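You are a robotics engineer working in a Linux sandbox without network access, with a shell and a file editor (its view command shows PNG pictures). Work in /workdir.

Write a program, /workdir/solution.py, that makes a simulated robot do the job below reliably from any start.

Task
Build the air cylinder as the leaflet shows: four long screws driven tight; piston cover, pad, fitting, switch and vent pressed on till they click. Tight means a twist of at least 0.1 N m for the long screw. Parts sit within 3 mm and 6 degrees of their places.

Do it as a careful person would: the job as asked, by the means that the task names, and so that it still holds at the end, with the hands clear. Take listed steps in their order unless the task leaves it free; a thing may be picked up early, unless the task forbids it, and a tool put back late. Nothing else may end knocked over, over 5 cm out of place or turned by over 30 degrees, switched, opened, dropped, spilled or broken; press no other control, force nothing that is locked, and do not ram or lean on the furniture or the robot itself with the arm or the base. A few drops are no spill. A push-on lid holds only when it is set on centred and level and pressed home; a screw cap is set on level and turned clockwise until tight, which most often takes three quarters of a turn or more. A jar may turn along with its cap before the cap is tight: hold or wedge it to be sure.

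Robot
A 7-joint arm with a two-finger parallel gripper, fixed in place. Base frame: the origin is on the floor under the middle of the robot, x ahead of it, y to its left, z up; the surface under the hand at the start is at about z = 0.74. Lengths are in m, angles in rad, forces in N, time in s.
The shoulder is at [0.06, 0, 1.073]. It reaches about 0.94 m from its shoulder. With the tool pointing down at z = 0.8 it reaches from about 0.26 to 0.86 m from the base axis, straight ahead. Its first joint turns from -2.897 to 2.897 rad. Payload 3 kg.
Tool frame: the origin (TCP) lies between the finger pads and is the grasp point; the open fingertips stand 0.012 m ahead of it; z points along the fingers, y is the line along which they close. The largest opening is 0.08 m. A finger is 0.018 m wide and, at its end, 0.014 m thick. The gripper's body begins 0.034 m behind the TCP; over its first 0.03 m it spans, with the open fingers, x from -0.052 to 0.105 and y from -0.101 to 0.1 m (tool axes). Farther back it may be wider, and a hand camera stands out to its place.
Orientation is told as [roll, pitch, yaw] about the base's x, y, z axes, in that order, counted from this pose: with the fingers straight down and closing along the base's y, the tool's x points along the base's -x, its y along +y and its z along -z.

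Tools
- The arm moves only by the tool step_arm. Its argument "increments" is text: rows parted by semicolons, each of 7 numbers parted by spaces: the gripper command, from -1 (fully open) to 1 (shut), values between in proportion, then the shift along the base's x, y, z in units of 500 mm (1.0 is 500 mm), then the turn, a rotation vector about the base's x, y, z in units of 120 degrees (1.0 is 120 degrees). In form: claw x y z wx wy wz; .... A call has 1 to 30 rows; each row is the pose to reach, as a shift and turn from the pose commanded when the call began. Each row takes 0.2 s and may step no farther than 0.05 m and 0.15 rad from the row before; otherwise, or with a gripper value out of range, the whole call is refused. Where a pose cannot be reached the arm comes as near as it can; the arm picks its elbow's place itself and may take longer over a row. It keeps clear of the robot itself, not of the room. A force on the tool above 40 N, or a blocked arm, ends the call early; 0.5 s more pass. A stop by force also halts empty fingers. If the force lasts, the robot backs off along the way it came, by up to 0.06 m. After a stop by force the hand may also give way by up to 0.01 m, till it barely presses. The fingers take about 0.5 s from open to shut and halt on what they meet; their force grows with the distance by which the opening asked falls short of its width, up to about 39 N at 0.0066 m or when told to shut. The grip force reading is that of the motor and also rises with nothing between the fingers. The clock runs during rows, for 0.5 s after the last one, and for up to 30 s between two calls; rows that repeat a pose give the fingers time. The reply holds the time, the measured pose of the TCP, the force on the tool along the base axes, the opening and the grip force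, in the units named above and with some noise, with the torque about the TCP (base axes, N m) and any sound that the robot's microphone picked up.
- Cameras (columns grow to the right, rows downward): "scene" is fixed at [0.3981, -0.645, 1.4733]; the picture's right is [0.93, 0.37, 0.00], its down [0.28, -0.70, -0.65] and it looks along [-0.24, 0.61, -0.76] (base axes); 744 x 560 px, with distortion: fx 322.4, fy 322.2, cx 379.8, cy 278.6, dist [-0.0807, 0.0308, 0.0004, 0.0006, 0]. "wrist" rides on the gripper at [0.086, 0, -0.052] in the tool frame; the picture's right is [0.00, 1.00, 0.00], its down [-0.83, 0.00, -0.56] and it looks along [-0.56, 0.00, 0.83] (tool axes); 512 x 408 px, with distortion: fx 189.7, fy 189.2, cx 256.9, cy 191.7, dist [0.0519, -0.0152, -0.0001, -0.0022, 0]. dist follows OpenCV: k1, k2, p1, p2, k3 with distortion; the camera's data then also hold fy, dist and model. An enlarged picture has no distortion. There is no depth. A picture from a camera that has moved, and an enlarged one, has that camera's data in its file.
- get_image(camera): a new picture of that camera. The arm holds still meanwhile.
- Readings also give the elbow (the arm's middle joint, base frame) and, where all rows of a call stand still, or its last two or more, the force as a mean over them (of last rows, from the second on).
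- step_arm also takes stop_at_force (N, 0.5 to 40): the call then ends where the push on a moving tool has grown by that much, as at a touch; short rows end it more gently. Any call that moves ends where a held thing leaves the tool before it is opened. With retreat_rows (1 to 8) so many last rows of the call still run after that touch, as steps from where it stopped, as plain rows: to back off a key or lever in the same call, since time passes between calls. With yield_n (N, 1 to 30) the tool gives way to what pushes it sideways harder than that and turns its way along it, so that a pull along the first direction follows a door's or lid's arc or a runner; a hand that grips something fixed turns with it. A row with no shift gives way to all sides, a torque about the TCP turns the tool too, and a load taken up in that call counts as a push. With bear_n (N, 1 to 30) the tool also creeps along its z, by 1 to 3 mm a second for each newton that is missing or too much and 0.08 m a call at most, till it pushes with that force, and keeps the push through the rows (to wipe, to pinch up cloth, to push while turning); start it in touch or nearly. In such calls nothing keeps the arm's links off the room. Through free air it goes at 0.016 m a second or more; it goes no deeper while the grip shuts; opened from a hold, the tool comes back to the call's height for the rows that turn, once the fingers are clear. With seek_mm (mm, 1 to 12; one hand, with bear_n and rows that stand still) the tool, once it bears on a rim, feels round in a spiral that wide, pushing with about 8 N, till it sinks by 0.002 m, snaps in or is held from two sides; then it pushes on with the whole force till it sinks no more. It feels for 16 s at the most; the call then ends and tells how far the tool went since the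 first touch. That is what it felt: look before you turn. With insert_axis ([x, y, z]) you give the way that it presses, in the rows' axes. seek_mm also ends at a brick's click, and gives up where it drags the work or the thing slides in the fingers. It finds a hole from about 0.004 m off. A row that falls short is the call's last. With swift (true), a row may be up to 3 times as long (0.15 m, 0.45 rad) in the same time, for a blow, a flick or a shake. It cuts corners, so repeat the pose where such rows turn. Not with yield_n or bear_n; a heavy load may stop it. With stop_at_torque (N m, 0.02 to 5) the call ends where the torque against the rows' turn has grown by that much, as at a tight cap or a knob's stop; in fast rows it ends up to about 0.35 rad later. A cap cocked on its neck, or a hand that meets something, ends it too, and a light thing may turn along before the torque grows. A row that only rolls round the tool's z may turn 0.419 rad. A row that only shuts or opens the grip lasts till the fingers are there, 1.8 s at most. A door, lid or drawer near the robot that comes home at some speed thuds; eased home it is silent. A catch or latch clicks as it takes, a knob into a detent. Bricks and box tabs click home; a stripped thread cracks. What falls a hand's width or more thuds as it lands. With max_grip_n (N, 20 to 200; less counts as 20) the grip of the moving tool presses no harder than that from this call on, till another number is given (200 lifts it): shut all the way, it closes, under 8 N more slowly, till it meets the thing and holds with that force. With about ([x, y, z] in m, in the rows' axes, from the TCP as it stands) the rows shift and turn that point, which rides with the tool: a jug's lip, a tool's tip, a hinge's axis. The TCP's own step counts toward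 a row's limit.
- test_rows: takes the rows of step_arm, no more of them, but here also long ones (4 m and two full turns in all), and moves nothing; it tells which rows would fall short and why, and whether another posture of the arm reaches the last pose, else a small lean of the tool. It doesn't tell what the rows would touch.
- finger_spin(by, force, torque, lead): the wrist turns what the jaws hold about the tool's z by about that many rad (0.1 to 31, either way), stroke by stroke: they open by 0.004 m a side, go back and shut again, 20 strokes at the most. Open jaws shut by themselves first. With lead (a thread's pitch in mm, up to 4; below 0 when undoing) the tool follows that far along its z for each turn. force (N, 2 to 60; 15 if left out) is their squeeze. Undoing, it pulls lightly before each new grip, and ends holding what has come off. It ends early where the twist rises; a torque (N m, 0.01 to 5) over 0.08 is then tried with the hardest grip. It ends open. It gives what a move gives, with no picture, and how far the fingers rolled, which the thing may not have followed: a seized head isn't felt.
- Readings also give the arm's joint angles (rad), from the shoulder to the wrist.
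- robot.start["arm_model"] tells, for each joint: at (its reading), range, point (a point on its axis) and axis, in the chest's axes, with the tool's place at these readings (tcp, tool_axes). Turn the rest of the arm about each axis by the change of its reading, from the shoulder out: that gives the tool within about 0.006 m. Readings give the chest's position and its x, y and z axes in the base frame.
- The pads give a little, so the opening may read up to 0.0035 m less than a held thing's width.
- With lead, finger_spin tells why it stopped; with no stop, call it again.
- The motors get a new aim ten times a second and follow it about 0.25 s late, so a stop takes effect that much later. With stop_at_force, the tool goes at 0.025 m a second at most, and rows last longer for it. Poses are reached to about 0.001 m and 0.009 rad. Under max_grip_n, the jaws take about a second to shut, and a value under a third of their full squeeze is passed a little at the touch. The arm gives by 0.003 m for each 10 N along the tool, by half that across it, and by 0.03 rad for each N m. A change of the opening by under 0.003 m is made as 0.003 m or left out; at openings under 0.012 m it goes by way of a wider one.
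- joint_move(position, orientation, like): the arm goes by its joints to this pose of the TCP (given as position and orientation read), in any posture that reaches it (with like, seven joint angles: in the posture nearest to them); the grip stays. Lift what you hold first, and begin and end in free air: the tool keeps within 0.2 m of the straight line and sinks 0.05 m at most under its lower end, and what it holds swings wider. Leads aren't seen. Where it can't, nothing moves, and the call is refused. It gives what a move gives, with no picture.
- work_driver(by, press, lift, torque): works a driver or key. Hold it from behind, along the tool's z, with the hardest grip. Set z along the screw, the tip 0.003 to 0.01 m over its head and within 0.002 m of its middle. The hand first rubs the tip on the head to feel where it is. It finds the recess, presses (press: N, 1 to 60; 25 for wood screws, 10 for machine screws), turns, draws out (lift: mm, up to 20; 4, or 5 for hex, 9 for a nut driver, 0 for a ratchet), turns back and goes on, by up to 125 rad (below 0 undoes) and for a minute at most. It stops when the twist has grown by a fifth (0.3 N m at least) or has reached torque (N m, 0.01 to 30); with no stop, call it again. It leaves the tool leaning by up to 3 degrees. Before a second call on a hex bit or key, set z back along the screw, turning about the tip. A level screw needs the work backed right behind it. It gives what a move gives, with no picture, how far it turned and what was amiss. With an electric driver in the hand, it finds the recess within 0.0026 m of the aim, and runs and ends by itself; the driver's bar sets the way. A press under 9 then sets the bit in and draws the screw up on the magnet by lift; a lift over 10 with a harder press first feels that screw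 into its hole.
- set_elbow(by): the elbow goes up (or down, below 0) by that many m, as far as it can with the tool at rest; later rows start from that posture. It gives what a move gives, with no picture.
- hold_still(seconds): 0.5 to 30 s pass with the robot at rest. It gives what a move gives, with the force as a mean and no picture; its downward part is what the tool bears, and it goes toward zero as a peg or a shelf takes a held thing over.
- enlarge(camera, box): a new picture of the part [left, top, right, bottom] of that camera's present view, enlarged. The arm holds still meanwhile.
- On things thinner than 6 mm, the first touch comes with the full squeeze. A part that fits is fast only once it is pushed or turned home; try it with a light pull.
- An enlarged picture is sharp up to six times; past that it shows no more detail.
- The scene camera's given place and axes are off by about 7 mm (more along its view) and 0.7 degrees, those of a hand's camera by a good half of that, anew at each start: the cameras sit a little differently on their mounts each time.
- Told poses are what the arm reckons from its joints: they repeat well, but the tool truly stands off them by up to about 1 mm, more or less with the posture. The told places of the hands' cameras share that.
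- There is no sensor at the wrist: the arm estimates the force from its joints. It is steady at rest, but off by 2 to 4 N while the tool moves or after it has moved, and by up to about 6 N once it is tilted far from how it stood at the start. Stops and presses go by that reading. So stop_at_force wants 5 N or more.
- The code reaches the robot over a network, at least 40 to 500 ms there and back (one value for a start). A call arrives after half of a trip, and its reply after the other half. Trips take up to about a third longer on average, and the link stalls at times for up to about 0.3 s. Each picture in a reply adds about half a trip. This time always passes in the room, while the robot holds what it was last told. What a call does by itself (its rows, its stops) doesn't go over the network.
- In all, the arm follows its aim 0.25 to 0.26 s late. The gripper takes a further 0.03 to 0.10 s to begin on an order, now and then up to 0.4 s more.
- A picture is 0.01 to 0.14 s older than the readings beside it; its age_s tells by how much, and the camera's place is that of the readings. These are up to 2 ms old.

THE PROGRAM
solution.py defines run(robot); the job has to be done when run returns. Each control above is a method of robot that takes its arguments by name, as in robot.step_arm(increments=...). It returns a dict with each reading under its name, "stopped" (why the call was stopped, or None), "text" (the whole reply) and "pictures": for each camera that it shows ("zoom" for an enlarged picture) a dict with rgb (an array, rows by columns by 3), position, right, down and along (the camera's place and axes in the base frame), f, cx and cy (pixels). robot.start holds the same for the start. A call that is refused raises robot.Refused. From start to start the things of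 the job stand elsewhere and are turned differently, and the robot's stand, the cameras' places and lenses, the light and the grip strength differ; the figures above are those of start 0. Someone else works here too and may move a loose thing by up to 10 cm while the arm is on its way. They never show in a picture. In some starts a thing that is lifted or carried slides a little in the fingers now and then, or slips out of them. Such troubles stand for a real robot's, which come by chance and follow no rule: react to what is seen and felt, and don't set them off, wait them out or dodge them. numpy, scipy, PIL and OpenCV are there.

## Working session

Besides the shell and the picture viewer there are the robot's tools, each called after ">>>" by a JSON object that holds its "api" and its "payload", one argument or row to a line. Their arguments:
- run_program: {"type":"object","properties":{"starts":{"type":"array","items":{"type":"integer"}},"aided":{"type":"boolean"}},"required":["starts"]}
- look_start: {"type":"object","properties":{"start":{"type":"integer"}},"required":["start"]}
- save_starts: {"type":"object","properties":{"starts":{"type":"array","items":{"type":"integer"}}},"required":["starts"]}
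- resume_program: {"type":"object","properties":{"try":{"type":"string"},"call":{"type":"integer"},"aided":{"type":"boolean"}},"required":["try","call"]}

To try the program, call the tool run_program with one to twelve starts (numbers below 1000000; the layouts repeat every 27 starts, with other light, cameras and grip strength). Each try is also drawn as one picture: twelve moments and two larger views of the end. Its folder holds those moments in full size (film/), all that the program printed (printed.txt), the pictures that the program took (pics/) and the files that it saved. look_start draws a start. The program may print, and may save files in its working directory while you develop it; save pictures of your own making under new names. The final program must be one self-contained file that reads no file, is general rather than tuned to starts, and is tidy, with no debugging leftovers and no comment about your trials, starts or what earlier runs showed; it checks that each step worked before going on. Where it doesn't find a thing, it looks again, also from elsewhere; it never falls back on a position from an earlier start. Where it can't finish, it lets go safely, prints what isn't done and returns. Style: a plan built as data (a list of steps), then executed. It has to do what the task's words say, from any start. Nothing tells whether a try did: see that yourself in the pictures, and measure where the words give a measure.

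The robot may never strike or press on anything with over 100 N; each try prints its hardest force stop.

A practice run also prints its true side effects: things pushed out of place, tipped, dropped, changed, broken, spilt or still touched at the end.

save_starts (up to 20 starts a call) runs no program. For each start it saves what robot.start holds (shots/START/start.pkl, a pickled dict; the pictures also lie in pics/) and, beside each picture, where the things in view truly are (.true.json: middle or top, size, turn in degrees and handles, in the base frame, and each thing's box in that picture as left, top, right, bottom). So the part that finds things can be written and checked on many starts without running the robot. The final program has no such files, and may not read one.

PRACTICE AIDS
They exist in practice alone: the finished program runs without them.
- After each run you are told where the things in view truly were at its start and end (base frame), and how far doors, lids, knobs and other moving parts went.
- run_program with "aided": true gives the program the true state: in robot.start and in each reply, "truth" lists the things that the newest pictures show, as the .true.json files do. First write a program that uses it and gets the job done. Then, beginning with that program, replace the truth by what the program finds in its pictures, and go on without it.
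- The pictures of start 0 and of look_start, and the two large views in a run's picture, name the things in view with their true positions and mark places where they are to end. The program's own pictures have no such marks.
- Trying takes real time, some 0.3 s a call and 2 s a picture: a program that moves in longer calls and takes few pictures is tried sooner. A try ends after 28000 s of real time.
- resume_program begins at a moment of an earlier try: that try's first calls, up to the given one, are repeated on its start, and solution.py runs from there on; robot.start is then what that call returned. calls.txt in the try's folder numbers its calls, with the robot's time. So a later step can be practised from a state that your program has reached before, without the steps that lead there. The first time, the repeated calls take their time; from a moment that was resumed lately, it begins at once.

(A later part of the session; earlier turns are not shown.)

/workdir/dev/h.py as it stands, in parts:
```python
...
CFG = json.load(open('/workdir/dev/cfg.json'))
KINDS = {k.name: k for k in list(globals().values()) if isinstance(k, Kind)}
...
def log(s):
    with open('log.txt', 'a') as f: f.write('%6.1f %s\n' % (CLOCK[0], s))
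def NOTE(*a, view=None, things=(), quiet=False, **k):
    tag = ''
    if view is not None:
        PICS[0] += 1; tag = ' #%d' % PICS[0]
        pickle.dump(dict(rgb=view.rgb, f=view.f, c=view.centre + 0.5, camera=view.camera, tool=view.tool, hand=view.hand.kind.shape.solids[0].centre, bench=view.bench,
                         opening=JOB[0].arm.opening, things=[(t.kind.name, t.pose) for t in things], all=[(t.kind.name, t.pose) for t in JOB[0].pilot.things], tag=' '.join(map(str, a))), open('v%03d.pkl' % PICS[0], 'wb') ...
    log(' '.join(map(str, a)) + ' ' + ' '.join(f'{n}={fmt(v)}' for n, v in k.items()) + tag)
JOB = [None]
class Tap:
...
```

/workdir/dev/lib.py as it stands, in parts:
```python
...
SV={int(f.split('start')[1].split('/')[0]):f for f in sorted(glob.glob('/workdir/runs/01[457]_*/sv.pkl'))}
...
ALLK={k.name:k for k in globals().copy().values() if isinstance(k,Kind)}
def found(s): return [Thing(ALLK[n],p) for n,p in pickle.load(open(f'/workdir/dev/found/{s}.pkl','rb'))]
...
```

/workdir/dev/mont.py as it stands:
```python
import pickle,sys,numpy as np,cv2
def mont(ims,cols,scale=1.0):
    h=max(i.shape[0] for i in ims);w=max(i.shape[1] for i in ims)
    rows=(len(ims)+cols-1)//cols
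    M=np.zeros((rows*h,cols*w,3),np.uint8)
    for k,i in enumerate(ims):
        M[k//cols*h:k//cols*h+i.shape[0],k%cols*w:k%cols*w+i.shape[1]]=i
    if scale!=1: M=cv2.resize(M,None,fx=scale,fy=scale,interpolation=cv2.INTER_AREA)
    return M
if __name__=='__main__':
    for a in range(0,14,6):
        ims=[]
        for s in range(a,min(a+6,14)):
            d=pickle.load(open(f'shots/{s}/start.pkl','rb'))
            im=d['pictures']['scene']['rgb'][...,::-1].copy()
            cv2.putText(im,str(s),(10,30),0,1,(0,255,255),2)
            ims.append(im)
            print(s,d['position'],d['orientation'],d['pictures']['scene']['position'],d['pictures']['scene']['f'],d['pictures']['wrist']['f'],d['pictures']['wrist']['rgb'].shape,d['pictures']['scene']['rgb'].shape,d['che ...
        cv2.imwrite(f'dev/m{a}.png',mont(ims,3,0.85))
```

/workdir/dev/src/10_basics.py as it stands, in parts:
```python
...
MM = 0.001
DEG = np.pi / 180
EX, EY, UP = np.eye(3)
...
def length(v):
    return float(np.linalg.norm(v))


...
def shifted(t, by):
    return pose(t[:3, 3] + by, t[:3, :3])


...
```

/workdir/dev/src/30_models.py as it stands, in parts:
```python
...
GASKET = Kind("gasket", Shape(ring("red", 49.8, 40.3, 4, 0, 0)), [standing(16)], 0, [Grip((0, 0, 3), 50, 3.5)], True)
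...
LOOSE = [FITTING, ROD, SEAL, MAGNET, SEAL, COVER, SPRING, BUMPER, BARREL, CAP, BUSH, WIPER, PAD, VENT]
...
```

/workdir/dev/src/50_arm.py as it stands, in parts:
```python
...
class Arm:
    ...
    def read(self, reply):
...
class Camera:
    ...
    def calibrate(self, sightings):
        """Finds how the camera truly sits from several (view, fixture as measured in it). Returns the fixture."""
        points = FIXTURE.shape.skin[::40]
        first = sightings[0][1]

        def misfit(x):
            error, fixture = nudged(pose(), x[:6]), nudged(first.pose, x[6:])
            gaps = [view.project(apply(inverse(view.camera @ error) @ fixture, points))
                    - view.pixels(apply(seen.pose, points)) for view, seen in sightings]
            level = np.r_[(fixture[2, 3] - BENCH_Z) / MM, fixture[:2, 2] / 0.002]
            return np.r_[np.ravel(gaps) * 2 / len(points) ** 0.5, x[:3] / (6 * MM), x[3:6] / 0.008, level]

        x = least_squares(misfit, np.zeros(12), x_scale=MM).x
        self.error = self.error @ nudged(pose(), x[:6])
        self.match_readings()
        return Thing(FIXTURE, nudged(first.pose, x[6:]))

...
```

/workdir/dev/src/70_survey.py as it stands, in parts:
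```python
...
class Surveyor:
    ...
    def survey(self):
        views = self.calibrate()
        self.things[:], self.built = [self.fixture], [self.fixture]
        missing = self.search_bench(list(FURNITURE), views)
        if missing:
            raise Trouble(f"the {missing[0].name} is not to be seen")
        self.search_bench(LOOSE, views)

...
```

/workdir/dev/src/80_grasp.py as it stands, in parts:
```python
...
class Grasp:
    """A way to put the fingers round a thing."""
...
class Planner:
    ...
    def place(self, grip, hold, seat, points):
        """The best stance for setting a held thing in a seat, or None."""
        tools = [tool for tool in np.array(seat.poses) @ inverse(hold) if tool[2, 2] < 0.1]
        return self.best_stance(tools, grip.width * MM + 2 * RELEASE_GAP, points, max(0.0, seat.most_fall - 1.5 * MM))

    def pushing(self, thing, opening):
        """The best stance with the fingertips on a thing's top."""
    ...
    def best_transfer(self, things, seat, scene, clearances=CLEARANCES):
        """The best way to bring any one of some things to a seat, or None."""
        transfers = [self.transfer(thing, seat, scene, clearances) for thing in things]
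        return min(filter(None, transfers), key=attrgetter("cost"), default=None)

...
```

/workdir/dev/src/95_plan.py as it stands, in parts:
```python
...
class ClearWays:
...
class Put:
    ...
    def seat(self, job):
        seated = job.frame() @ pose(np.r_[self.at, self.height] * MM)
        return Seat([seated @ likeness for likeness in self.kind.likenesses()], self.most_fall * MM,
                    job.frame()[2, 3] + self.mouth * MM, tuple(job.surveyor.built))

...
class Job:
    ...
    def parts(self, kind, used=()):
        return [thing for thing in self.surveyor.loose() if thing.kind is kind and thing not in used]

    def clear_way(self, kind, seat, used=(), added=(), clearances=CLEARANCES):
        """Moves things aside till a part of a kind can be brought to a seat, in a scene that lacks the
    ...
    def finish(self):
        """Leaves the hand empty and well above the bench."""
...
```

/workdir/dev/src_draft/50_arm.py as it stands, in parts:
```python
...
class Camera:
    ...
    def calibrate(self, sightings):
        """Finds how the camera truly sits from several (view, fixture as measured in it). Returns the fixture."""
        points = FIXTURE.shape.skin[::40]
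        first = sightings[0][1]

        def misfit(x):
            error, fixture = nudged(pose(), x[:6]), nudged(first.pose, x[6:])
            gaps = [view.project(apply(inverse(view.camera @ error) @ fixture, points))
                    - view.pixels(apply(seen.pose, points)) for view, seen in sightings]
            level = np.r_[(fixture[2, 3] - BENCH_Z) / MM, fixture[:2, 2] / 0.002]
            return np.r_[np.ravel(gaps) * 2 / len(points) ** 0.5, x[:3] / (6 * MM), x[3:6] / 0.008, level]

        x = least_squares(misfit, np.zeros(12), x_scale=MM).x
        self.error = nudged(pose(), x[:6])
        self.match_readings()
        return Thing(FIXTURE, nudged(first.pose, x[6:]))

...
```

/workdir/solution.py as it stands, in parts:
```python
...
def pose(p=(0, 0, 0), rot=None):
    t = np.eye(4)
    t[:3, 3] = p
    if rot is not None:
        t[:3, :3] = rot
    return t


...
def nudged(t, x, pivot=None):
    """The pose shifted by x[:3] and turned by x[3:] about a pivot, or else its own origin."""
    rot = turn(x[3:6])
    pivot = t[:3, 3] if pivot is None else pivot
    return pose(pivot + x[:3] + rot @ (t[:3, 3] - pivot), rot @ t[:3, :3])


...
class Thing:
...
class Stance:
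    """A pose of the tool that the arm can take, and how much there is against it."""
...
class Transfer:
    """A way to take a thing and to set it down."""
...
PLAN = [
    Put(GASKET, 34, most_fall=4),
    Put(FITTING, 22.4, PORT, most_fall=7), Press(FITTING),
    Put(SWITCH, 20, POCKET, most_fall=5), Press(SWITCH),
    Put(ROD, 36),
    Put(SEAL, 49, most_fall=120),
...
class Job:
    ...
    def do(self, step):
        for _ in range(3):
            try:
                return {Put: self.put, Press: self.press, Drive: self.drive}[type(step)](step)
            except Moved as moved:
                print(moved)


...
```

```bash
cd /workdir; cat dev/src/95*.py dev/run.py; echo ------; cat dev/h.py; echo -----; cat dev/lib.py
```

```text
# ---------------------------------------------------------------- the steps

class Survey:
    def __str__(self):
        return "find the fixture, the parts and the driver"

    def run(self, job):
        job.surveyor.survey()


class ClearWays:
    def __str__(self):
        return "move aside the parts that would be hard to get at"

    def run(self, job):
        """Goes through the plan in thought, and makes room where a part could not be taken in its turn."""
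        used, added = [], []
        for step in PLAN:
            if isinstance(step, Put):
                seat = step.seat(job)
                transfer = job.clear_way(step.kind, seat, used, added, ROOMY)
                used += [transfer.thing] if transfer else job.parts(step.kind, used)[:1]
                added.append(Thing(step.kind, seat.poses[0]))


@dataclass
class Put:
    """Sets a part in its seat. Lengths are in mm, in the fixture's frame."""
    kind: Kind
    height: float               # of the seat
    mouth: float                # the height of the rim or pin that guides the part
    most_fall: float            # how far it may slide down by itself
    astride: float = 0          # the opening at which the fingertips bear on its top
    at: tuple = (0, 0)

    def __str__(self):
        return f"put the {self.kind.name} in its place"

    def seat(self, job):
        seated = job.frame() @ pose(np.r_[self.at, self.height] * MM)
        return Seat([seated @ likeness for likeness in self.kind.likenesses()], self.most_fall * MM,
                    job.frame()[2, 3] + self.mouth * MM, tuple(job.surveyor.built))

    def run(self, job):
        seat = self.seat(job)
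        job.surveyor.at_hand(self.kind)
        transfer = (job.planner.best_transfer(job.parts(self.kind), seat, job.things)
                    or job.clear_way(self.kind, seat))
        if not transfer:
            raise Trouble(f"the hand cannot get at the {self.kind.name}")
        NOTE("plan", self.kind.name, cost=(transfer.pick.cost, transfer.place.cost), fall=transfer.place.fall / MM, tilt=[np.arctan2(T[2, 0], -T[2, 2]) / DEG for T in (transfer.pick.tool, transfer.place.tool)])
        job.arm.sounds = ""
        job.hand.take(transfer)
        thing = job.hand.set_down(seat, transfer.place)
        self.check(job, thing, seat)
        job.surveyor.built.append(thing)

    def check(self, job, thing, seat):
        """Makes sure that the part has gone all the way down; one that hangs is pushed on."""
        hand = job.hand
        seen = hand.locate(thing, seat.work, 12 * MM)
        if seen and length(seen.centre - thing.centre) < 3 * MM and angle_between(seen.pose[:3, 2], UP) < 4 * DEG:
            thing.pose = nudged(thing.pose, np.r_[np.zeros(5), wrap(seen.yaw - thing.yaw)])
            return
        reach = seat.mouth + 15 * MM - thing.pose[2, 3]
        height = hand.touch(thing, self.astride * MM, reach)
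        hand.withdraw()
        if abs(height) > 3 * MM:
            seen = height > 0 and hand.locate(thing, seat.work, reach)
            if not seen:
                job.things.remove(thing)
                raise Lost(thing.kind)
            thing.pose = seen.pose
            raise Trouble(f"the {thing.kind.name} is stuck above its seat")


@dataclass
class Press:
    """Presses the part that was put last."""
    kind: Kind
    astride: float = 0

    def __str__(self):
        return f"press the {self.kind.name} on till it clicks"

    def run(self, job):
        job.hand.touch(job.surveyor.built[-1], self.astride * MM, 3 * MM)
        clicked = job.hand.press(35)
        job.hand.withdraw()
        if not clicked:
            raise Trouble(f"the {self.kind.name} did not click")


@dataclass
class Drive:
    """Drives a long screw, with the electric driver."""
    at: tuple

    def __str__(self):
        return "drive a long screw tight"

    def run(self, job):
        standing, driven = (job.frame() @ pose(np.r_[self.at, height] * MM) for height in (SCREW_SET, SCREW_DRIVEN))
        screw = min((thing for thing in job.surveyor.built if thing.kind is SCREW),
                    key=lambda thing: length(thing.pose[:3, 3] - standing[:3, 3]))
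        head = screw.skin[:, 2].max()
        over = at_height(standing, head + (6 - BIT_TIP) * MM)
        seat = Seat([over @ spin for spin in spins_of(12)], 0.0, head, tuple(job.surveyor.built))
        job.hold(DRIVER, seat)
        tool = job.hand.bring(seat).tool
        job.hand.line_up(tool)
        job.hand.lower(tool)
        tight = job.arm.work_driver()
        tip = apply(job.arm.tool @ job.pilot.load.pose, UP * BIT_TIP * MM)
        NOTE("driven", tight=tight, tip=apply(inverse(driven), tip) / MM)
        job.arm.move(shifted(job.arm.tool, UP * 0.035), speed=0.06)
        job.hand.require_load()
        if not tight or tip[2] > Thing(SCREW, driven).skin[:, 2].max() - MM:
            raise Trouble("the screw is not driven home")
        screw.pose = driven


class ReturnDriver:
    def __str__(self):
        return "put the electric driver back in its rack"

    def run(self, job):
        rack = next(thing for thing in job.things if thing.kind is DRIVER_RACK)
        seat = Seat([job.driver_home], 0.03, rack.skin[:, 2].max())
        job.hold(DRIVER, seat)
        driver = job.hand.set_down(seat)
        if not job.hand.locate(driver, [rack], 4 * MM):
            job.things.remove(driver)
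            raise Lost(DRIVER)


BLOCK_TOP, BOSS_TOP, PISTON_TOP, BARREL_TOP, CAP_TOP, ROD_SHOULDER, ROD_TIP = 34, 44, 74, 137.4, 155.6, 178, 191.3
SCREW_SET, SCREW_DRIVEN = 32.5, 26.5

PLAN = [
    Survey(),
    ClearWays(),
    Put(GASKET, 34, BOSS_TOP, most_fall=8, astride=42),
    Put(FITTING, 24.3, BLOCK_TOP, most_fall=8, at=PORT),
    Press(FITTING),
    Put(SWITCH, 20.7, BLOCK_TOP, most_fall=10, at=POCKET),
    Press(SWITCH),
    Put(ROD, 35.8, BOSS_TOP, most_fall=4),
    Put(SEAL, 49, ROD_SHOULDER, most_fall=125, astride=25),
    Put(MAGNET, 57, ROD_SHOULDER, most_fall=117, astride=25),
    Put(SEAL, 65, ROD_SHOULDER, most_fall=109, astride=25),
    Put(COVER, 74, ROD_SHOULDER, most_fall=100, astride=21),
    Press(COVER, astride=21),
    Put(SPRING, 82, ROD_SHOULDER, most_fall=90, astride=21),
    Put(BUMPER, 122.5, ROD_SHOULDER, most_fall=52, astride=21),
    Put(BARREL, 37.4, PISTON_TOP, most_fall=28, astride=34),
    Put(CAP, 137.6, BARREL_TOP, most_fall=4, astride=34),
    *[Put(SCREW, SCREW_SET, CAP_TOP, most_fall=25, at=at) for at in BOLTS],
    *[Drive(at) for at in BOLTS],
    ReturnDriver(),
    Put(BUSH, 139.6, ROD_SHOULDER, most_fall=13, astride=21),
    Put(WIPER, 160.8, ROD_SHOULDER, most_fall=14, astride=21),
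    Put(PAD, 178.3, ROD_TIP, most_fall=9),
    Press(PAD),
    Put(VENT, 144.6, CAP_TOP, most_fall=8, at=VENT_HOLE),
    Press(VENT),
]


# ---------------------------------------------------------------- the job

class Job:
    VEERS = np.array([0, 0, 50, -50, 100, -100]) * DEG      # each new try at a step comes from another side

    def __init__(self, robot):
        self.arm, self.things = Arm(robot), []
        self.pilot = Pilot(self.arm, self.things)
        self.surveyor = Surveyor(self.pilot, Camera(self.arm))
        self.planner = Planner(self.arm.chain, self.things)
        self.hand = Hand(self.surveyor, self.planner)
        self.driver_home = None

    def frame(self):
        """The fixture's frame; once the front cap is on, turned as that is."""
        built = self.surveyor.built
        host = next((thing for thing in built if thing.kind is CAP), built[0])
        return pose(built[0].pose[:3, 3], host.pose[:3, :3])

    def parts(self, kind, used=()):
        return [thing for thing in self.surveyor.loose() if thing.kind is kind and thing not in used]

    def clear_way(self, kind, seat, used=(), added=(), clearances=CLEARANCES):
        """Moves things aside till a part of a kind can be brought to a seat, in a scene that lacks the
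        used things and has the added ones. Returns the transfer for that, or None."""
        for moves_left in (3, 2, 1, 0):
            scene, parts = [thing for thing in self.things if thing not in used] + list(added), self.parts(kind, used)
            transfer = self.planner.best_transfer(parts, seat, scene, clearances)
            remedies = (self.planner.remedy(part, seat, scene, self.surveyor.loose()) for part in parts)
            remedy = moves_left and not transfer and next(filter(None, remedies), None)
            if not remedy:
                NOTE("rehearsed", kind.name, cost=(transfer.pick.cost, transfer.place.cost) if transfer else "NONE")
                return transfer
            NOTE("aside", remedy.thing.kind.name, "for", kind.name, cost=(remedy.pick.cost, remedy.place.cost), span=remedy.grasp.span / MM, grip=remedy.grasp.grip.point)
            self.hand.take(remedy)
            self.hand.lay_down(remedy.place)

    def hold(self, kind, seat):
        """Takes a tool for use at a seat, unless it is in the hand."""
        if not self.pilot.load:
            transfer = self.planner.best_transfer(self.surveyor.at_hand(kind), seat, self.things)
            if not transfer:
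                raise Trouble(f"the hand cannot get at the {kind.name}")
            self.hand.take(transfer)
            if self.driver_home is None:
                self.driver_home = levelled(transfer.thing)

    def recover(self, trouble, keep=None):
        """Puts the load back, unless it is of the kind to keep, and searches for a part that has gone astray."""
        try:
            if self.pilot.load:
                self.arm.fingers(0.0)
                self.hand.require_load()
                if self.pilot.load.kind is not keep:
                    self.hand.lay_down(self.hand.taken.pick)
        except Lost as lost:
            trouble = lost
        if isinstance(trouble, Lost):
            self.arm.aim_fingers(WIDE_OPEN)
            self.surveyor.search_near([trouble.kind], self.arm.tool[:3, 3])

    def do(self, step):
        for veer in self.VEERS:
            self.planner.veer = veer
            try:
                return step.run(self)
            except Trouble as trouble:
                print(f"While trying to {step}: {trouble}.")
                NOTE("TROUBLE", trouble)
                self.recover(trouble, keep=DRIVER)
        raise Trouble(f"could not {step}")

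    def finish(self):
        """Leaves the hand empty and well above the bench."""
        try:
            self.recover(None)
        except Trouble:
            self.hand.lower(at_height(self.arm.tool, BENCH_Z))
            self.arm.fingers(WIDE_OPEN)
            self.pilot.load = None
        self.arm.move(self.pilot.raised(self.arm.tool, 0.28), speed=0.1)


def run(robot):
    job, steps = Job(robot), list(PLAN)
    try:
        while steps:
            job.do(steps[0])
            steps.pop(0)
    except (Trouble, robot.Refused) as trouble:
        print(f"Stopped: {trouble}. Not done: {'; '.join(map(str, steps))}.")
    job.finish()
    if not steps:
        print("The air cylinder is built.")
------


# ---------------------------------------------------------------- DEV HARNESS
import pickle, os, json, time, traceback
CFG = json.load(open('/workdir/dev/cfg.json'))
KINDS = {k.name: k for k in list(globals().values()) if isinstance(k, Kind)}
LOG = []; PICS = [0]; CLOCK = [0.0]; CALLS = [0]
def fmt(v):
    if isinstance(v, str) or v is None: return str(v)
    a = np.asarray(v, float)
    return '%.2f' % a if a.ndim == 0 else '[' + ' '.join('%.2f' % x for x in a.ravel()) + ']'
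def log(s):
    with open('log.txt', 'a') as f: f.write('%6.1f %s\n' % (CLOCK[0], s))
def NOTE(*a, view=None, things=(), quiet=False, **k):
    tag = ''
    if view is not None:
        PICS[0] += 1; tag = ' #%d' % PICS[0]
        pickle.dump(dict(rgb=view.rgb, f=view.f, c=view.centre + 0.5, camera=view.camera, tool=view.tool, hand=view.hand.kind.shape.solids[0].centre, bench=view.bench,
                         opening=JOB[0].arm.opening, things=[(t.kind.name, t.pose) for t in things], all=[(t.kind.name, t.pose) for t in JOB[0].pilot.things], tag=' '.join(map(str, a))), open('v%03d.pkl' % PICS[0], 'wb'))
    log(' '.join(map(str, a)) + ' ' + ' '.join(f'{n}={fmt(v)}' for n, v in k.items()) + tag)
JOB = [None]
class Tap:
    def __init__(s, robot, start): s.robot, s.start, s.Refused, s.last = robot, start, robot.Refused, robot.start
    def __getattr__(s, n):
        f = getattr(s.robot, n)
        def call(**k):
            try: r = f(**k)
            except s.Refused as e:
                log(f'   REFUSED {n}: {e}'); raise
            CLOCK[0] = r.get('clock', CLOCK[0]); CALLS[0] += 1
            if 'position' in r: s.last = r
            extra = [x for x in r if x not in ('clock', 'position', 'orientation', 'ft_force', 'moment', 'gripper_width', 'grip_force', 'joint angles', 'elbow', 'chest position', 'chest axes', 'stopped', 'text', 'pictures', 'truth', 'mean force') and not x.startswith(('joints allow', 'stopped in'))]
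            if r.get('stopped') or (extra and n != 'enlarge'): log(f'   {n}: stopped={str(r.get("stopped"))[:60]} F={fmt(r.get("ft_force", 0))} ' + ' '.join(f'{x}={r[x]}' for x in extra))
            with open('replies.txt', 'a') as g: g.write(f'--- {CALLS[0]} {n} ' + ' '.join(f'{a}={b}' for a, b in k.items() if a != 'increments') + '\n' + r.get('text', '') + '\n')
            return r
        return call
def save_state(job, name, index):
    sv, cam = job.surveyor, job.camera
    start = dict(job.arm.robot.start)
    pickle.dump(dict(start=start, index=index, calls=CALLS[0], things=[(t.kind.name, t.pose) for t in sv.things], built=[sv.things.index(t) for t in sv.built],
                     told_mount=cam.told_mount, error=cam.error, bench=cam.bench, offset=job.arm.offset, claw=job.arm.claw), open(f'state{index:02d}.pkl', 'wb'))
    log(f'== STATE {index} call {CALLS[0]}: {name}')
def load_state(robot, path):
    d = pickle.load(open(path, 'rb')); job = Job(Tap(robot, d['start'])); sv, cam = job.surveyor, job.camera
    sv.things.extend(Thing(KINDS[n], p) for n, p in d['things']); sv.built.extend(sv.things[i] for i in d['built']); sv.fixture = sv.built[0]
    cam.told_mount, cam.error, cam.bench, job.arm.offset, job.arm.claw = d['told_mount'], d['error'], d['bench'], d['offset'], d['claw']
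    CALLS[0] = d['calls']
    if 'position' in robot.start: job.arm.read(robot.start)
    else: job.arm.read(job.arm.robot.hold_still(seconds=0.5))
    return job, d['index']
def run(robot):
    t0 = time.time()
    try:
        if CFG.get('resume'):
            job, first = load_state(robot, CFG['resume']); JOB[0] = job
        else:
            job, first = Job(Tap(robot, robot.start)), 0; JOB[0] = job
            job.surveyor.survey()
            log('found: ' + ', '.join(t.kind.name for t in job.surveyor.things))
        if CFG.get('exec'): exec(open(CFG['exec']).read(), {**globals(), 'job': job})
        for index, step in list(enumerate(PLAN))[first:CFG.get('until', 99)]:
            save_state(job, step, index)
            job.do(step)
        save_state(job, 'end', max(first, min(len(PLAN), CFG.get('until', 99))))
    except Exception:
        log(traceback.format_exc()); print('EXC', traceback.format_exc()[-300:])
    print('real %.0f s' % (time.time() - t0))
-----
import glob,pickle,sys,time
for f in sorted(glob.glob('/workdir/dev/src/*.py')): exec(compile(open(f).read(),f,'exec'))
from mont import mont
def NOTE(*a,**k): pass
EYE0=pose([0.0864,0,-0.052],np.stack([EY,np.cross([-0.5615,0,0.8275],EY),[-0.5615,0,0.8275]],1))
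def told(z): return pose(z['position'],Rotation.from_matrix(np.stack([z['right'],z['down'],z['along']],1)).as_matrix())
def draw(s,x,scale=1,col=(0,0,255),im=None,count=25):
    if im is None: im=cv2.resize(s.view.rgb[...,::-1],None,fx=scale,fy=scale,interpolation=cv2.INTER_CUBIC)
    px,n,m=s.edges(x,count)
    for p in (px+0.5)*scale-0.5: 
        q=tuple(np.round(p).astype(int)); 
        if 0<=q[0]<im.shape[1] and 0<=q[1]<im.shape[0]: im[q[1],q[0]]=col
    return im
def line_res(sights,x,width=1.5):
    """per line mean residual solved as radial / z offsets (mm)"""
    shape=sights[0].shape; keep=shape.lines; sol=shape.solids
    for k,l in enumerate(keep):
        A=[];b=[];w=[]
        for s in sights:
            t=s.place(x); eye=inverse(t)[:3,3]
            if len(l)==2: P=np.linspace(l[0],l[1],42)[1:-1]; W=np.tile(unit(l[1]-l[0]),(40,1))
            else: P=l[:-1]; W=unit(np.roll(P,-1,0)-np.roll(P,1,0))
            ok=~shape.hides(P,eye)&s.view.within(s.view.project(apply(t,P)),5)
            for sh,wh in s.screens: ok&=~sh.hides(apply(inverse(wh)@t,P),inverse(wh)[:3,3])
            P=P[ok];W=W[ok]
            if len(P)<3: continue
            pr=lambda Q:s.view.project(apply(t,Q))
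            px=pr(P); n=unit(pr(P+W*1e-4)-px)[:,::-1]*[1,-1]
            o,wt=nearest_edges(s.view,px,n,width)
            D=[EX,EY,UP]+([np.cross(W,UP)] if len(l)>2 else [])
            A.append(np.stack([((pr(P+d*1e-5)-px)*n).sum(1)*100 for d in D],1)); b.append(o); w.append(wt)
        if not A: continue
        A=np.vstack(A);b=np.concatenate(b);w=np.concatenate(w); st=np.zeros(A.shape[1])
        for _ in range(6):
            tr=w/(1+((b-A@st)/1.0)**2)**2; st=np.linalg.solve((A.T*tr)@A+np.eye(len(st))*2,(A.T*tr)@b)
        desc=f'line {np.round(l[0]/MM,1)}->{np.round(l[1]/MM,1)}' if len(l)==2 else f'circ c{np.round(l[:-1].mean(0)/MM,1)} r{length(l[0]-l[:-1].mean(0))/MM:.2f}'
        print(desc,'n',len(b),'sup %.2f'%tr.mean(),'d',np.round(st,2))
np.set_printoptions(suppress=True,linewidth=200,precision=4)
def fit_dims(build,dims,items,widths=(4,3,2,1.5,1.2,1,1),prior=3.0,verbose=True,fixed=()):
    """items: list of (view, place(y)->pose in camera, screens); y shared unknown vector with spread"""
    (items,spread)=items; names=[n for n in dims if n not in fixed]; dims=dict(dims); d0=dict(dims); spread=np.array(spread,float); y=np.zeros(len(spread))
    def mk(dd):
        global SKIN_STEP
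        SKIN_STEP=0.03
        try: return build(**dd)
        finally: SKIN_STEP=0.004
    def pts(shape,eye,counts=None,step=0.0006):
        L=shape.lines+[l for so in shape.solids for l in so.outline(eye)]; P=[];W=[];C=[]
        if counts is not None and len(counts)!=len(L): return None
        for k,l in enumerate(L):
            run=np.r_[0,np.cumsum(np.linalg.norm(np.diff(l,axis=0),axis=1))]+1e-12*np.arange(len(l))
            c=counts[k] if counts else max(2,min(80,round(run[-1]/step))); at=(np.arange(c)+.5)/c*run[-1]
            P.append(np.stack([np.interp(at,run,l[:,j]) for j in range(3)],1)); W.append(unit(np.diff(l,axis=0))[np.clip(np.searchsorted(run,at)-1,0,len(l)-2)]); C.append(c)
        return np.vstack(P),np.vstack(W),C
    for width in widths:
        shape=mk(dims); alts=[mk({**dims,n:dims[n]+0.01}) for n in names]
        A=[];b=[];w=[]
        for v,place,screens in items:
            t=place(y); eye=inverse(t)[:3,3]; P,W,C=pts(shape,eye)
            ok=~shape.hides(P,eye)&v.within(v.project(apply(t,P)),5)
            for sh,wh in screens: ok&=~sh.hides(apply(inverse(wh)@t,P),inverse(wh)[:3,3])
            if ok.sum()<3: continue
            px=v.project(apply(t,P[ok])); n=unit(v.project(apply(t,P[ok]+W[ok]*1e-4))-px)[:,::-1]*[1,-1]
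            o,wt=nearest_edges(v,px,n,width)
            cols=[]
            for a in alts:
                q=pts(a,eye,C); cols.append(((v.project(apply(t,q[0][ok]))-px)*n).sum(1)/0.01*prior if q else 0*o)
            cols+=[((v.project(apply(place(y+1e-5*e),P[ok]))-px)*n).sum(1)/1e-5*s for e,s in zip(np.eye(len(y)),spread)]
            A.append(np.stack(cols,1));b.append(o);w.append(wt)
        A=np.vstack(A);b=np.concatenate(b);w=np.concatenate(w); st=np.zeros(A.shape[1])
        cur=np.r_[[(dims[n]-d0[n])/prior for n in names],y/spread]
        for _ in range(4):
            tr=w/(1+((b-A@st)/width)**2)**2; Hm=(A.T*tr*.1)@A+np.eye(len(st)); st=np.linalg.solve(Hm,(A.T*tr*.1)@b-cur)
        for k,n in enumerate(names): dims[n]+=st[k]*prior
        y=y+st[len(names):]*spread
    sd=np.sqrt(np.diag(np.linalg.inv(Hm)))
    if verbose: print('sup %.2f'%tr.mean(),' '.join(f'{n}={dims[n]:.2f}({sd[k]*prior:.2f})' for k,n in enumerate(names)),'| y',np.round(y[:12]*1000,2))
    shape=build(**dims)
    return dims,y,[Sighting(v,shape,lambda x,p=place:p(y),sc) for v,place,sc in items]
def show(S,cols=3,scale=1.0,f='dev/show.png'):
    cv2.imwrite('/workdir/'+f,mont([draw(s,np.zeros(1),scale,count=60) for s in S],cols))
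KN={'piston rod':ROD,'piston seal':SEAL,'magnet ring':MAGNET,'return spring':SPRING,'bumper ring':BUMPER,'barrel gasket':GASKET,'cylinder barrel':BARREL,'front cap':CAP,'rod bush':BUSH,'piston cover':COVER,'stopper pad':PAD,'air fitting':FITTING,'vent filter':VENT,'piston switch':SWITCH,'long screw':SCREW,'wiper ring':WIPER}
OLD_MOUNT=pose([0.0864,0,-0.052],Camera.AXES)
SV={int(f.split('start')[1].split('/')[0]):f for f in sorted(glob.glob('/workdir/runs/01[457]_*/sv.pkl'))}
def load(s):
    d=pickle.load(open(SV[s],'rb')); err=inverse(OLD_MOUNT)@d['mount']
    d['views']=[View(z,told(z)@err,z['tool'],z['opening'],d['bench']) for z in d['shots']]
    d['wide']=d['views'][-6:]; d['fix']=Thing(FIXTURE,d['fixture'])
    return d
def overlay(v,things,scale=1,col=(0,0,255)):
    im=cv2.resize(v.rgb[...,::-1],None,fx=scale,fy=scale,interpolation=cv2.INTER_CUBIC)
    for t in things: draw(Sighting(v,t.kind.shape,lambda x:t.pose),np.zeros(1),scale,col,im,40)
    return im
ALLK={k.name:k for k in globals().copy().values() if isinstance(k,Kind)}
def found(s): return [Thing(ALLK[n],p) for n,p in pickle.load(open(f'/workdir/dev/found/{s}.pkl','rb'))]
def true_things(d,screens):
    out=[]
    for t in d['truth']:
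        k=KN[t['name']]
        if k is SCREW or k is SWITCH: continue
        rest=k.rests[-1] if t['tilt']>45 else k.rests[0]
        c=[]
        for y in (np.arange(4)*90 if t['tilt']>45 or k is CAP else [0]):
            T=pose(rot=turn(UP*(t['yaw']+y)*DEG))@rest; T=shifted(T,t['centre']-apply(T,k.shape.centre)); th=Thing(k,T)
            th,s=measure(th,d['wide'],resting_spread(k,1.5*MM),screens); p=PaintTest(th,d['wide'],screens).scores([th.pose])[0]; th.sp=(s,p); c.append((s*p,th))
        th=max(c,key=lambda a:a[0])[1]
        if not any(o.kind is k and length(o.centre-th.centre)<.01 for o in out): out.append(th)
    return out
```

```bash
cd /workdir; python3 - <<'E'
import re
def sub(f,a,b):
    s=open(f).read(); assert s.count(a)==1,(f,a,s.count(a)); open(f,'w').write(s.replace(a,b))
sub('dev/src/50_arm.py',"self.error = self.error @ nudged(pose(), x[:6])","self.error = nudged(pose(), x[:6])")
sub('dev/src/70_survey.py',"        views = self.calibrate()\n","        views = None if self.built else self.calibrate()\n")
s=open('dev/h.py').read()
i=s.index('def save_state')
s=s[:i]+'''def pack(t): return (t.kind.name, t.pose)
def save_state(job, name, index):
    sv, cam = job.surveyor, job.surveyor.camera
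    start = dict(job.arm.robot.start); load = None
    if job.pilot.load:
        k = job.hand.taken; g = k.grasp
        load = dict(load=pack(job.pilot.load), thing=pack(k.thing), grip=k.thing.kind.grips.index(g.grip), g=(g.tool, g.hold, g.span, g.cost), pick=vars(k.pick), place=vars(k.place))
    pickle.dump(dict(start=start, index=index, calls=CALLS[0], things=[pack(t) for t in sv.things], built=[sv.things.index(t) for t in sv.built], load=load, home=job.driver_home,
                     told_mount=cam.told_mount, error=cam.error, bench=cam.bench, offset=job.arm.offset, claw=job.arm.claw), open(f'state{index:02d}.pkl', 'wb'))
    log(f'== STATE {index} call {CALLS[0]} real {time.time() - T0:.0f}: {name}')
def load_state(robot, path):
    d = pickle.load(open(path, 'rb')); job = Job(Tap(robot, d['start'])); sv, cam = job.surveyor, job.surveyor.camera
    un = lambda a: Thing(KINDS[a[0]], a[1])
    sv.things.extend(un(a) for a in d['things']); sv.built.extend(sv.things[i] for i in d['built']); sv.fixture = sv.built[0]
    cam.told_mount, cam.error, cam.bench, job.arm.offset, job.arm.claw = d['told_mount'], d['error'], d['bench'], d['offset'], d['claw']
    job.driver_home = d.get('home')
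    if d.get('load'):
        L = d['load']; job.pilot.load = un(L['load']); th = un(L['thing'])
        job.hand.taken = Transfer(th, Grasp(th.kind.grips[L['grip']], *L['g']), Stance(**L['pick']), Stance(**L['place']))
    CALLS[0] = d['calls']
    if 'position' in robot.start: job.arm.read(robot.start)
    else: job.arm.read(job.arm.robot.hold_still(seconds=0.5))
    return job, d['index']
T0 = time.time()
def run(robot):
    try:
        if CFG.get('resume'):
            job, first = load_state(robot, CFG['resume']); first = CFG.get('first', first)
        else:
            job, first = Job(Tap(robot, robot.start)), 0
        JOB[0] = job
        if CFG.get('exec'): exec(open(CFG['exec']).read(), {**globals(), 'job': job})
        last = min(len(PLAN), CFG.get('until', 99))
        for index, step in list(enumerate(PLAN))[first:last]:
            if index: save_state(job, step, index)
            job.do(step)
            if not index: log('found: ' + ', '.join(t.kind.name for t in job.surveyor.things))
        save_state(job, 'end', max(first, last))
        job.finish()
    except Exception:
        log(traceback.format_exc()); print('EXC', traceback.format_exc()[-300:])
    print('real %.0f s' % (time.time() - T0))
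'''
open('dev/h.py','w').write(s)
E
cat > dev/final.sh <<'E'
#!/bin/sh
cd /workdir; cat dev/src/*.py dev/run.py | grep -v '^ *NOTE(' > solution.py; python3 -c "import ast;ast.parse(open('solution.py').read())"; grep -c NOTE solution.py; wc solution.py
E
chmod +x dev/final.sh; cat dev/p1.py dev/p2.py dev/d2.py dev/v.py; python3 -m pyflakes --version; python3 -m pycodestyle --version
```

```text
from lib import *
from multiprocessing import Pool
def at(z,xy=(0,0)): return pose(np.r_[xy,z]*MM)
SEATS=[(GASKET,at(34),4),(FITTING,at(22.4,PORT),0),(SWITCH,at(20,POCKET),0),(ROD,at(36),0),(SEAL,at(49),120),(MAGNET,at(57),120),(SEAL,at(65),120),(COVER,at(74),120),(SPRING,at(82),120),(BUMPER,at(122),120),(BARREL,at(38),25),(CAP,at(138),4)]+[(SCREW,at(34,b),20) for b in BOLTS]+[(BUSH,at(139.5),10),(WIPER,at(160.5),10),(PAD,at(178.5),0),(VENT,at(145,VENT_HOLE),0)]
TT=pickle.load(open('dev/found/true.pkl','rb'))
def work(s):
    d=pickle.load(open(SV[s],'rb'))
    class R: start=d['start']
    things=[t for t in found(s) if t.kind not in LOOSE and t.kind is not GASKET]+[Thing(ALLK[n],p) for n,p in TT[s]]
    F=things[0]; pl=Planner(Pilot(Arm(R()),things)); built=[F]; out=[]; t0=time.time()
    for k,seat,fall in SEATS:
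        goals=[F.pose@seat@l for l in k.likenesses()]
        c=[t for t in things if t.kind is k and t not in built]
        if not c: out.append("(no "+k.name+")"); continue
        tr=[x for x in [pl.transfer(t,goals,fall*MM) for t in c[:2]] if x]
        if tr:
            x=min(tr,key=lambda x:x.pick.cost+x.place.cost); t=x.thing
            tilt=lambda T:round(np.arctan2(T[2,0],-T[2,2])/DEG)
            if len(sys.argv)>1 or x.pick.cost>3 or x.place.cost>5.5: out.append('%s %.1f/%.1f t%d/%d f%d'%(k.name[-6:],x.pick.cost,x.place.cost,tilt(x.pick.tool),tilt(x.place.tool),x.place.fall/MM))
        else: t=c[0]; out.append('**%s NONE(%d picks)'%(k.name,len(pl.picks(t,pl.pilot.obstacles(t)))))
        t.pose=F.pose@seat; built.append(t)
    return '%d %.0fs '%(s,time.time()-t0)+'; '.join(out)
if __name__=='__main__':
    cv2.setNumThreads(1)
    with Pool(2) as p:
        for o in p.imap(work,list(map(int,sys.argv[1:])) or sorted(SV)): print(o,flush=True)
from lib import *
from p1 import SEATS,TT,at
def setup(s):
    d=pickle.load(open(SV[s],'rb'))
    class R: start=d['start']
    things=[t for t in found(s) if t.kind not in LOOSE and t.kind is not GASKET]+[Thing(ALLK[n],p) for n,p in TT[s]]
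    return things,Planner(Pilot(Arm(R()),things))
tilt=lambda T:round(np.arctan2(T[2,0],-T[2,2])/DEG)
if __name__=='__main__':
  for s in map(int,sys.argv[1:]):
    things,pl=setup(s); F=things[0]
    t=[t for t in things if t.kind is FITTING][0]
    pts=pl.pilot.obstacles(t)
    pk=pl.picks(t,pts)
    print(s,[(round(p[0],1),tilt(p[4]),round(p[2]/DEG)) for p in pk])
    for cost,grip,tl,hold,tool,op in pk:
        if tilt(tool)<-5:
            for l in FITTING.likenesses():
                T=F.pose@at(22.4,PORT)@l@inverse(hold)
                if T[2,2]>0.1: continue
                near=around(pts,T[:3,3],0.2)
                blk=[o.kind.name for o in things if o is not t and lift_needed(T,0.022,o.skin,1*MM)>max(0,lift_needed(T,0.022,o.skin[:1]*0,1*MM))]
                ps=pl.chain.postures(T)
                print('  pick',tilt(tool),'place',tilt(T),'az',round(heading(F.pose[:3,:3].T@T[:3,2])/DEG),'z %.0f'%((T[2,3]-BENCH_Z)/MM),'low',np.round((hand_lowest(T,.022)[6:]-BENCH_Z)/MM),'lift %.1f'%(lift_needed(T,0.022,near,1*MM)/MM),blk,[(round(pl.chain.strain(q),1),round(arm_room(pl.chain,q,pts)/MM)) for q in ps])
from lib import *
from multiprocessing import Pool
def work(s):
    d=load(s); F=d['fix']; sw=(d['wide'],F.pose@pose([0,0.05,0]),(0.72,0.36)); known=[F]; t0=time.time()
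    furn=identify(list(FURNITURE),*sw,known,.32); known+=furn
    out='%d furn %d min %.2f'%(s,len(furn),min(t.score for t in furn))+str([(round(float(t.score),2),np.round((inverse(F.pose)@t.pose)[:2,3]/MM).tolist(),round(heading((inverse(F.pose)@t.pose)[:3,0])/DEG)) for t in furn if t.kind is LEAFLET])
    for r in furn:
        known+=contents(r,d['wide'])
    parts=identify(LOOSE,*sw,known,.32); known+=parts
    bad=[]; sc=[]
    tr={ (t['name'],tuple(np.round(t['centre'],2))):t for t in d['truth']}.values()
    for t in tr:
        k=KN[t['name']]; c=[(length((p.centre-t['centre'])),p) for p in known if p.kind is k]
        if not c: bad.append(k.name+' MISSING '+str([(round(float(a),2),int(length(b.centre-t['centre'])/MM)) for a,b in findings(k,Sweep(*sw,known))])); continue
        e,p=min(c,key=lambda a:a[0])
        if e>4*MM: bad.append('%s off %dmm(%.2f)'%(k.name,e/MM,getattr(p,'score',0)))
        elif getattr(p,'score',1)<.33: sc.append('%s %.2f'%(k.name,p.score))
    pickle.dump([(t.kind.name,t.pose) for t in known],open(f'dev/found/{s}.pkl','wb'))
    return out+' %.0fs BAD %s | low %s'%(time.time()-t0,bad,sc)
if __name__=='__main__':
    cv2.setNumThreads(1)
    with Pool(2) as p:
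        for o in p.imap(work,list(map(int,sys.argv[1:])) or sorted(SV)): print(o,flush=True)
"""v.py RUN n n n ... -> montage of noted views with overlays"""
from lib import *
def loadv(run,n):
    d=pickle.load(open(glob.glob(f'/workdir/runs/{run}*/v{n:03d}.pkl')[0],'rb'))
    v=View(dict(rgb=d['rgb'],f=d['f'],cx=d['c'][0],cy=d['c'][1]),d['camera'],d['tool'],d['opening'],d['bench'])
    return v,[Thing(ALLK[k],p) for k,p in d['things']],[Thing(ALLK[k],p) for k,p in d['all']],d['tag']
def over(v,things,screens=(),scale=1):
    im=cv2.resize(v.rgb[...,::-1],None,fx=scale,fy=scale,interpolation=cv2.INTER_CUBIC)
    for i,t in enumerate(things): draw(Sighting(v,t.kind.shape,lambda x:t.pose,[o for o in [*things,*screens] if length(o.centre-t.centre)>.003 or o.kind is not t.kind]),np.zeros(1),scale,(0,0,255) if i==0 else (0,255,0),im,40)
    return im
if __name__=='__main__':
    ims=[]
    for n in sys.argv[2:]:
        v,th,al,tag=loadv(sys.argv[1],int(n)); im=over(v,th,al); cv2.putText(im,f'{n} {tag}',(4,16),0,.5,(0,255,255),1); ims.append(im)
    cv2.imwrite('/workdir/dev/show.png',mont(ims,min(len(ims),3 if len(ims)!=4 else 2)))
python3.13: No module named pyflakes
python3.13: No module named pycodestyle
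```

```bash
cd /workdir; export OMP_NUM_THREADS=1 OPENBLAS_NUM_THREADS=1; cat > dev/p1.py <<'E'
from lib import *
import lib, traceback
from multiprocessing import Pool
TT=pickle.load(open('dev/found/true.pkl','rb'))
tilt=lambda T:round(np.arctan2(T[2,0],-T[2,2])/DEG)
def setup(s):
    d=pickle.load(open(SV[s],'rb'))
    class R: start=d['start']
    job=Job(R()); job.things+= [t for t in found(s) if t.kind not in LOOSE and t.kind is not GASKET]+[Thing(ALLK[n],p) for n,p in TT[s]]
    job.surveyor.fixture=job.things[0]; job.surveyor.built=[job.things[0]]
    return job
def work(s):
    job=setup(s); out=[]; t0=time.time(); pl=job.planner
    class H:
        def take(h,x): h.x=x
        def lay_down(h,st):
            x=h.x; old=x.thing.centre; x.thing.pose=shifted(st.tool,-UP*st.fall)@x.grasp.hold
            out.append('[aside %s %.1f/%.1f span %d by %d]'%(x.thing.kind.name,x.pick.cost,x.place.cost,x.grasp.span/MM,length(x.thing.centre-old)/MM))
    job.hand=H()
    try:
        ClearWays().run(job); out.append('(%.0fs)'%(time.time()-t0))
        for step in PLAN:
            if isinstance(step,Put):
                k=step.kind; seat=step.seat(job); t1=time.time()
                if not job.parts(k): out.append('(no %s)'%k.name); job.things.append(Thing(k,seat.poses[0])); job.surveyor.built.append(job.things[-1]); continue
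                x=pl.best_transfer(job.parts(k),seat,job.things) or job.clear_way(k,seat)
                if x:
                    t=x.thing
                    if '-v' in sys.argv or x.pick.cost>3 or x.place.cost>5.5 or time.time()-t1>6: out.append('%s %.1f/%.1f t%d/%d f%d %.0fs'%(k.name[-6:],x.pick.cost,x.place.cost,tilt(x.pick.tool),tilt(x.place.tool),x.place.fall/MM,time.time()-t1))
                else: t=job.parts(k)[0]; out.append('**%s NONE'%k.name)
                t.pose=seat.poses[0]; job.surveyor.built.append(t)
                try: pl.pushing(t,step.astride*MM)
                except Trouble as e: out.append('**nopush '+k.name)
    except Exception: out.append(traceback.format_exc())
    return '%d %.0fs '%(s,time.time()-t0)+'; '.join(out)
if __name__=='__main__':
    cv2.setNumThreads(1)
    with Pool(2) as p:
        for o in p.imap(work,[int(a) for a in sys.argv[1:] if a!='-v'] or sorted(SV)): print(o,flush=True)
E
timeout 550 python3 dev/p1.py 13 0 -v
```

```text
multiprocessing.pool.RemoteTraceback: 
"""
Traceback (most recent call last):
  File "/workdir/dev/p1.py", line 13, in work
    job=setup(s); out=[]; t0=time.time(); pl=job.planner
  File "/workdir/dev/p1.py", line 9, in setup
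    job=Job(R()); job.things+= [t for t in found(s) if t.kind not in LOOSE and t.kind is not GASKET]+[Thing(ALLK[n],p) for n,p in TT[s]]
  File "/workdir/dev/src/95_plan.py", line 180, in __init__
    self.surveyor = Surveyor(self.pilot, Camera(self.arm))
                                         ~~~~~~^^^^^^^^^^
  File "/workdir/dev/src/50_arm.py", line 160, in __init__
    self.lens = arm.robot.start["pictures"]["wrist"]
                ~~~~~~~~~~~~~~~^^^^^^^^^^^^
KeyError: 'pictures'
"""

The above exception was the direct cause of the following exception:

Traceback (most recent call last):
  File "/workdir/dev/p1.py", line 39, in <module>
    for o in p.imap(work,[int(a) for a in sys.argv[1:] if a!='-v'] or sorted(SV)): print(o,flush=True)
             ~~~~~~^^^^^^^^^^^^^^^^^^^^^^^^^^^^^^^^^^^^^^^^^^^^^^^^^^^^^^^^^^^^^^
KeyError: 'pictures'
```

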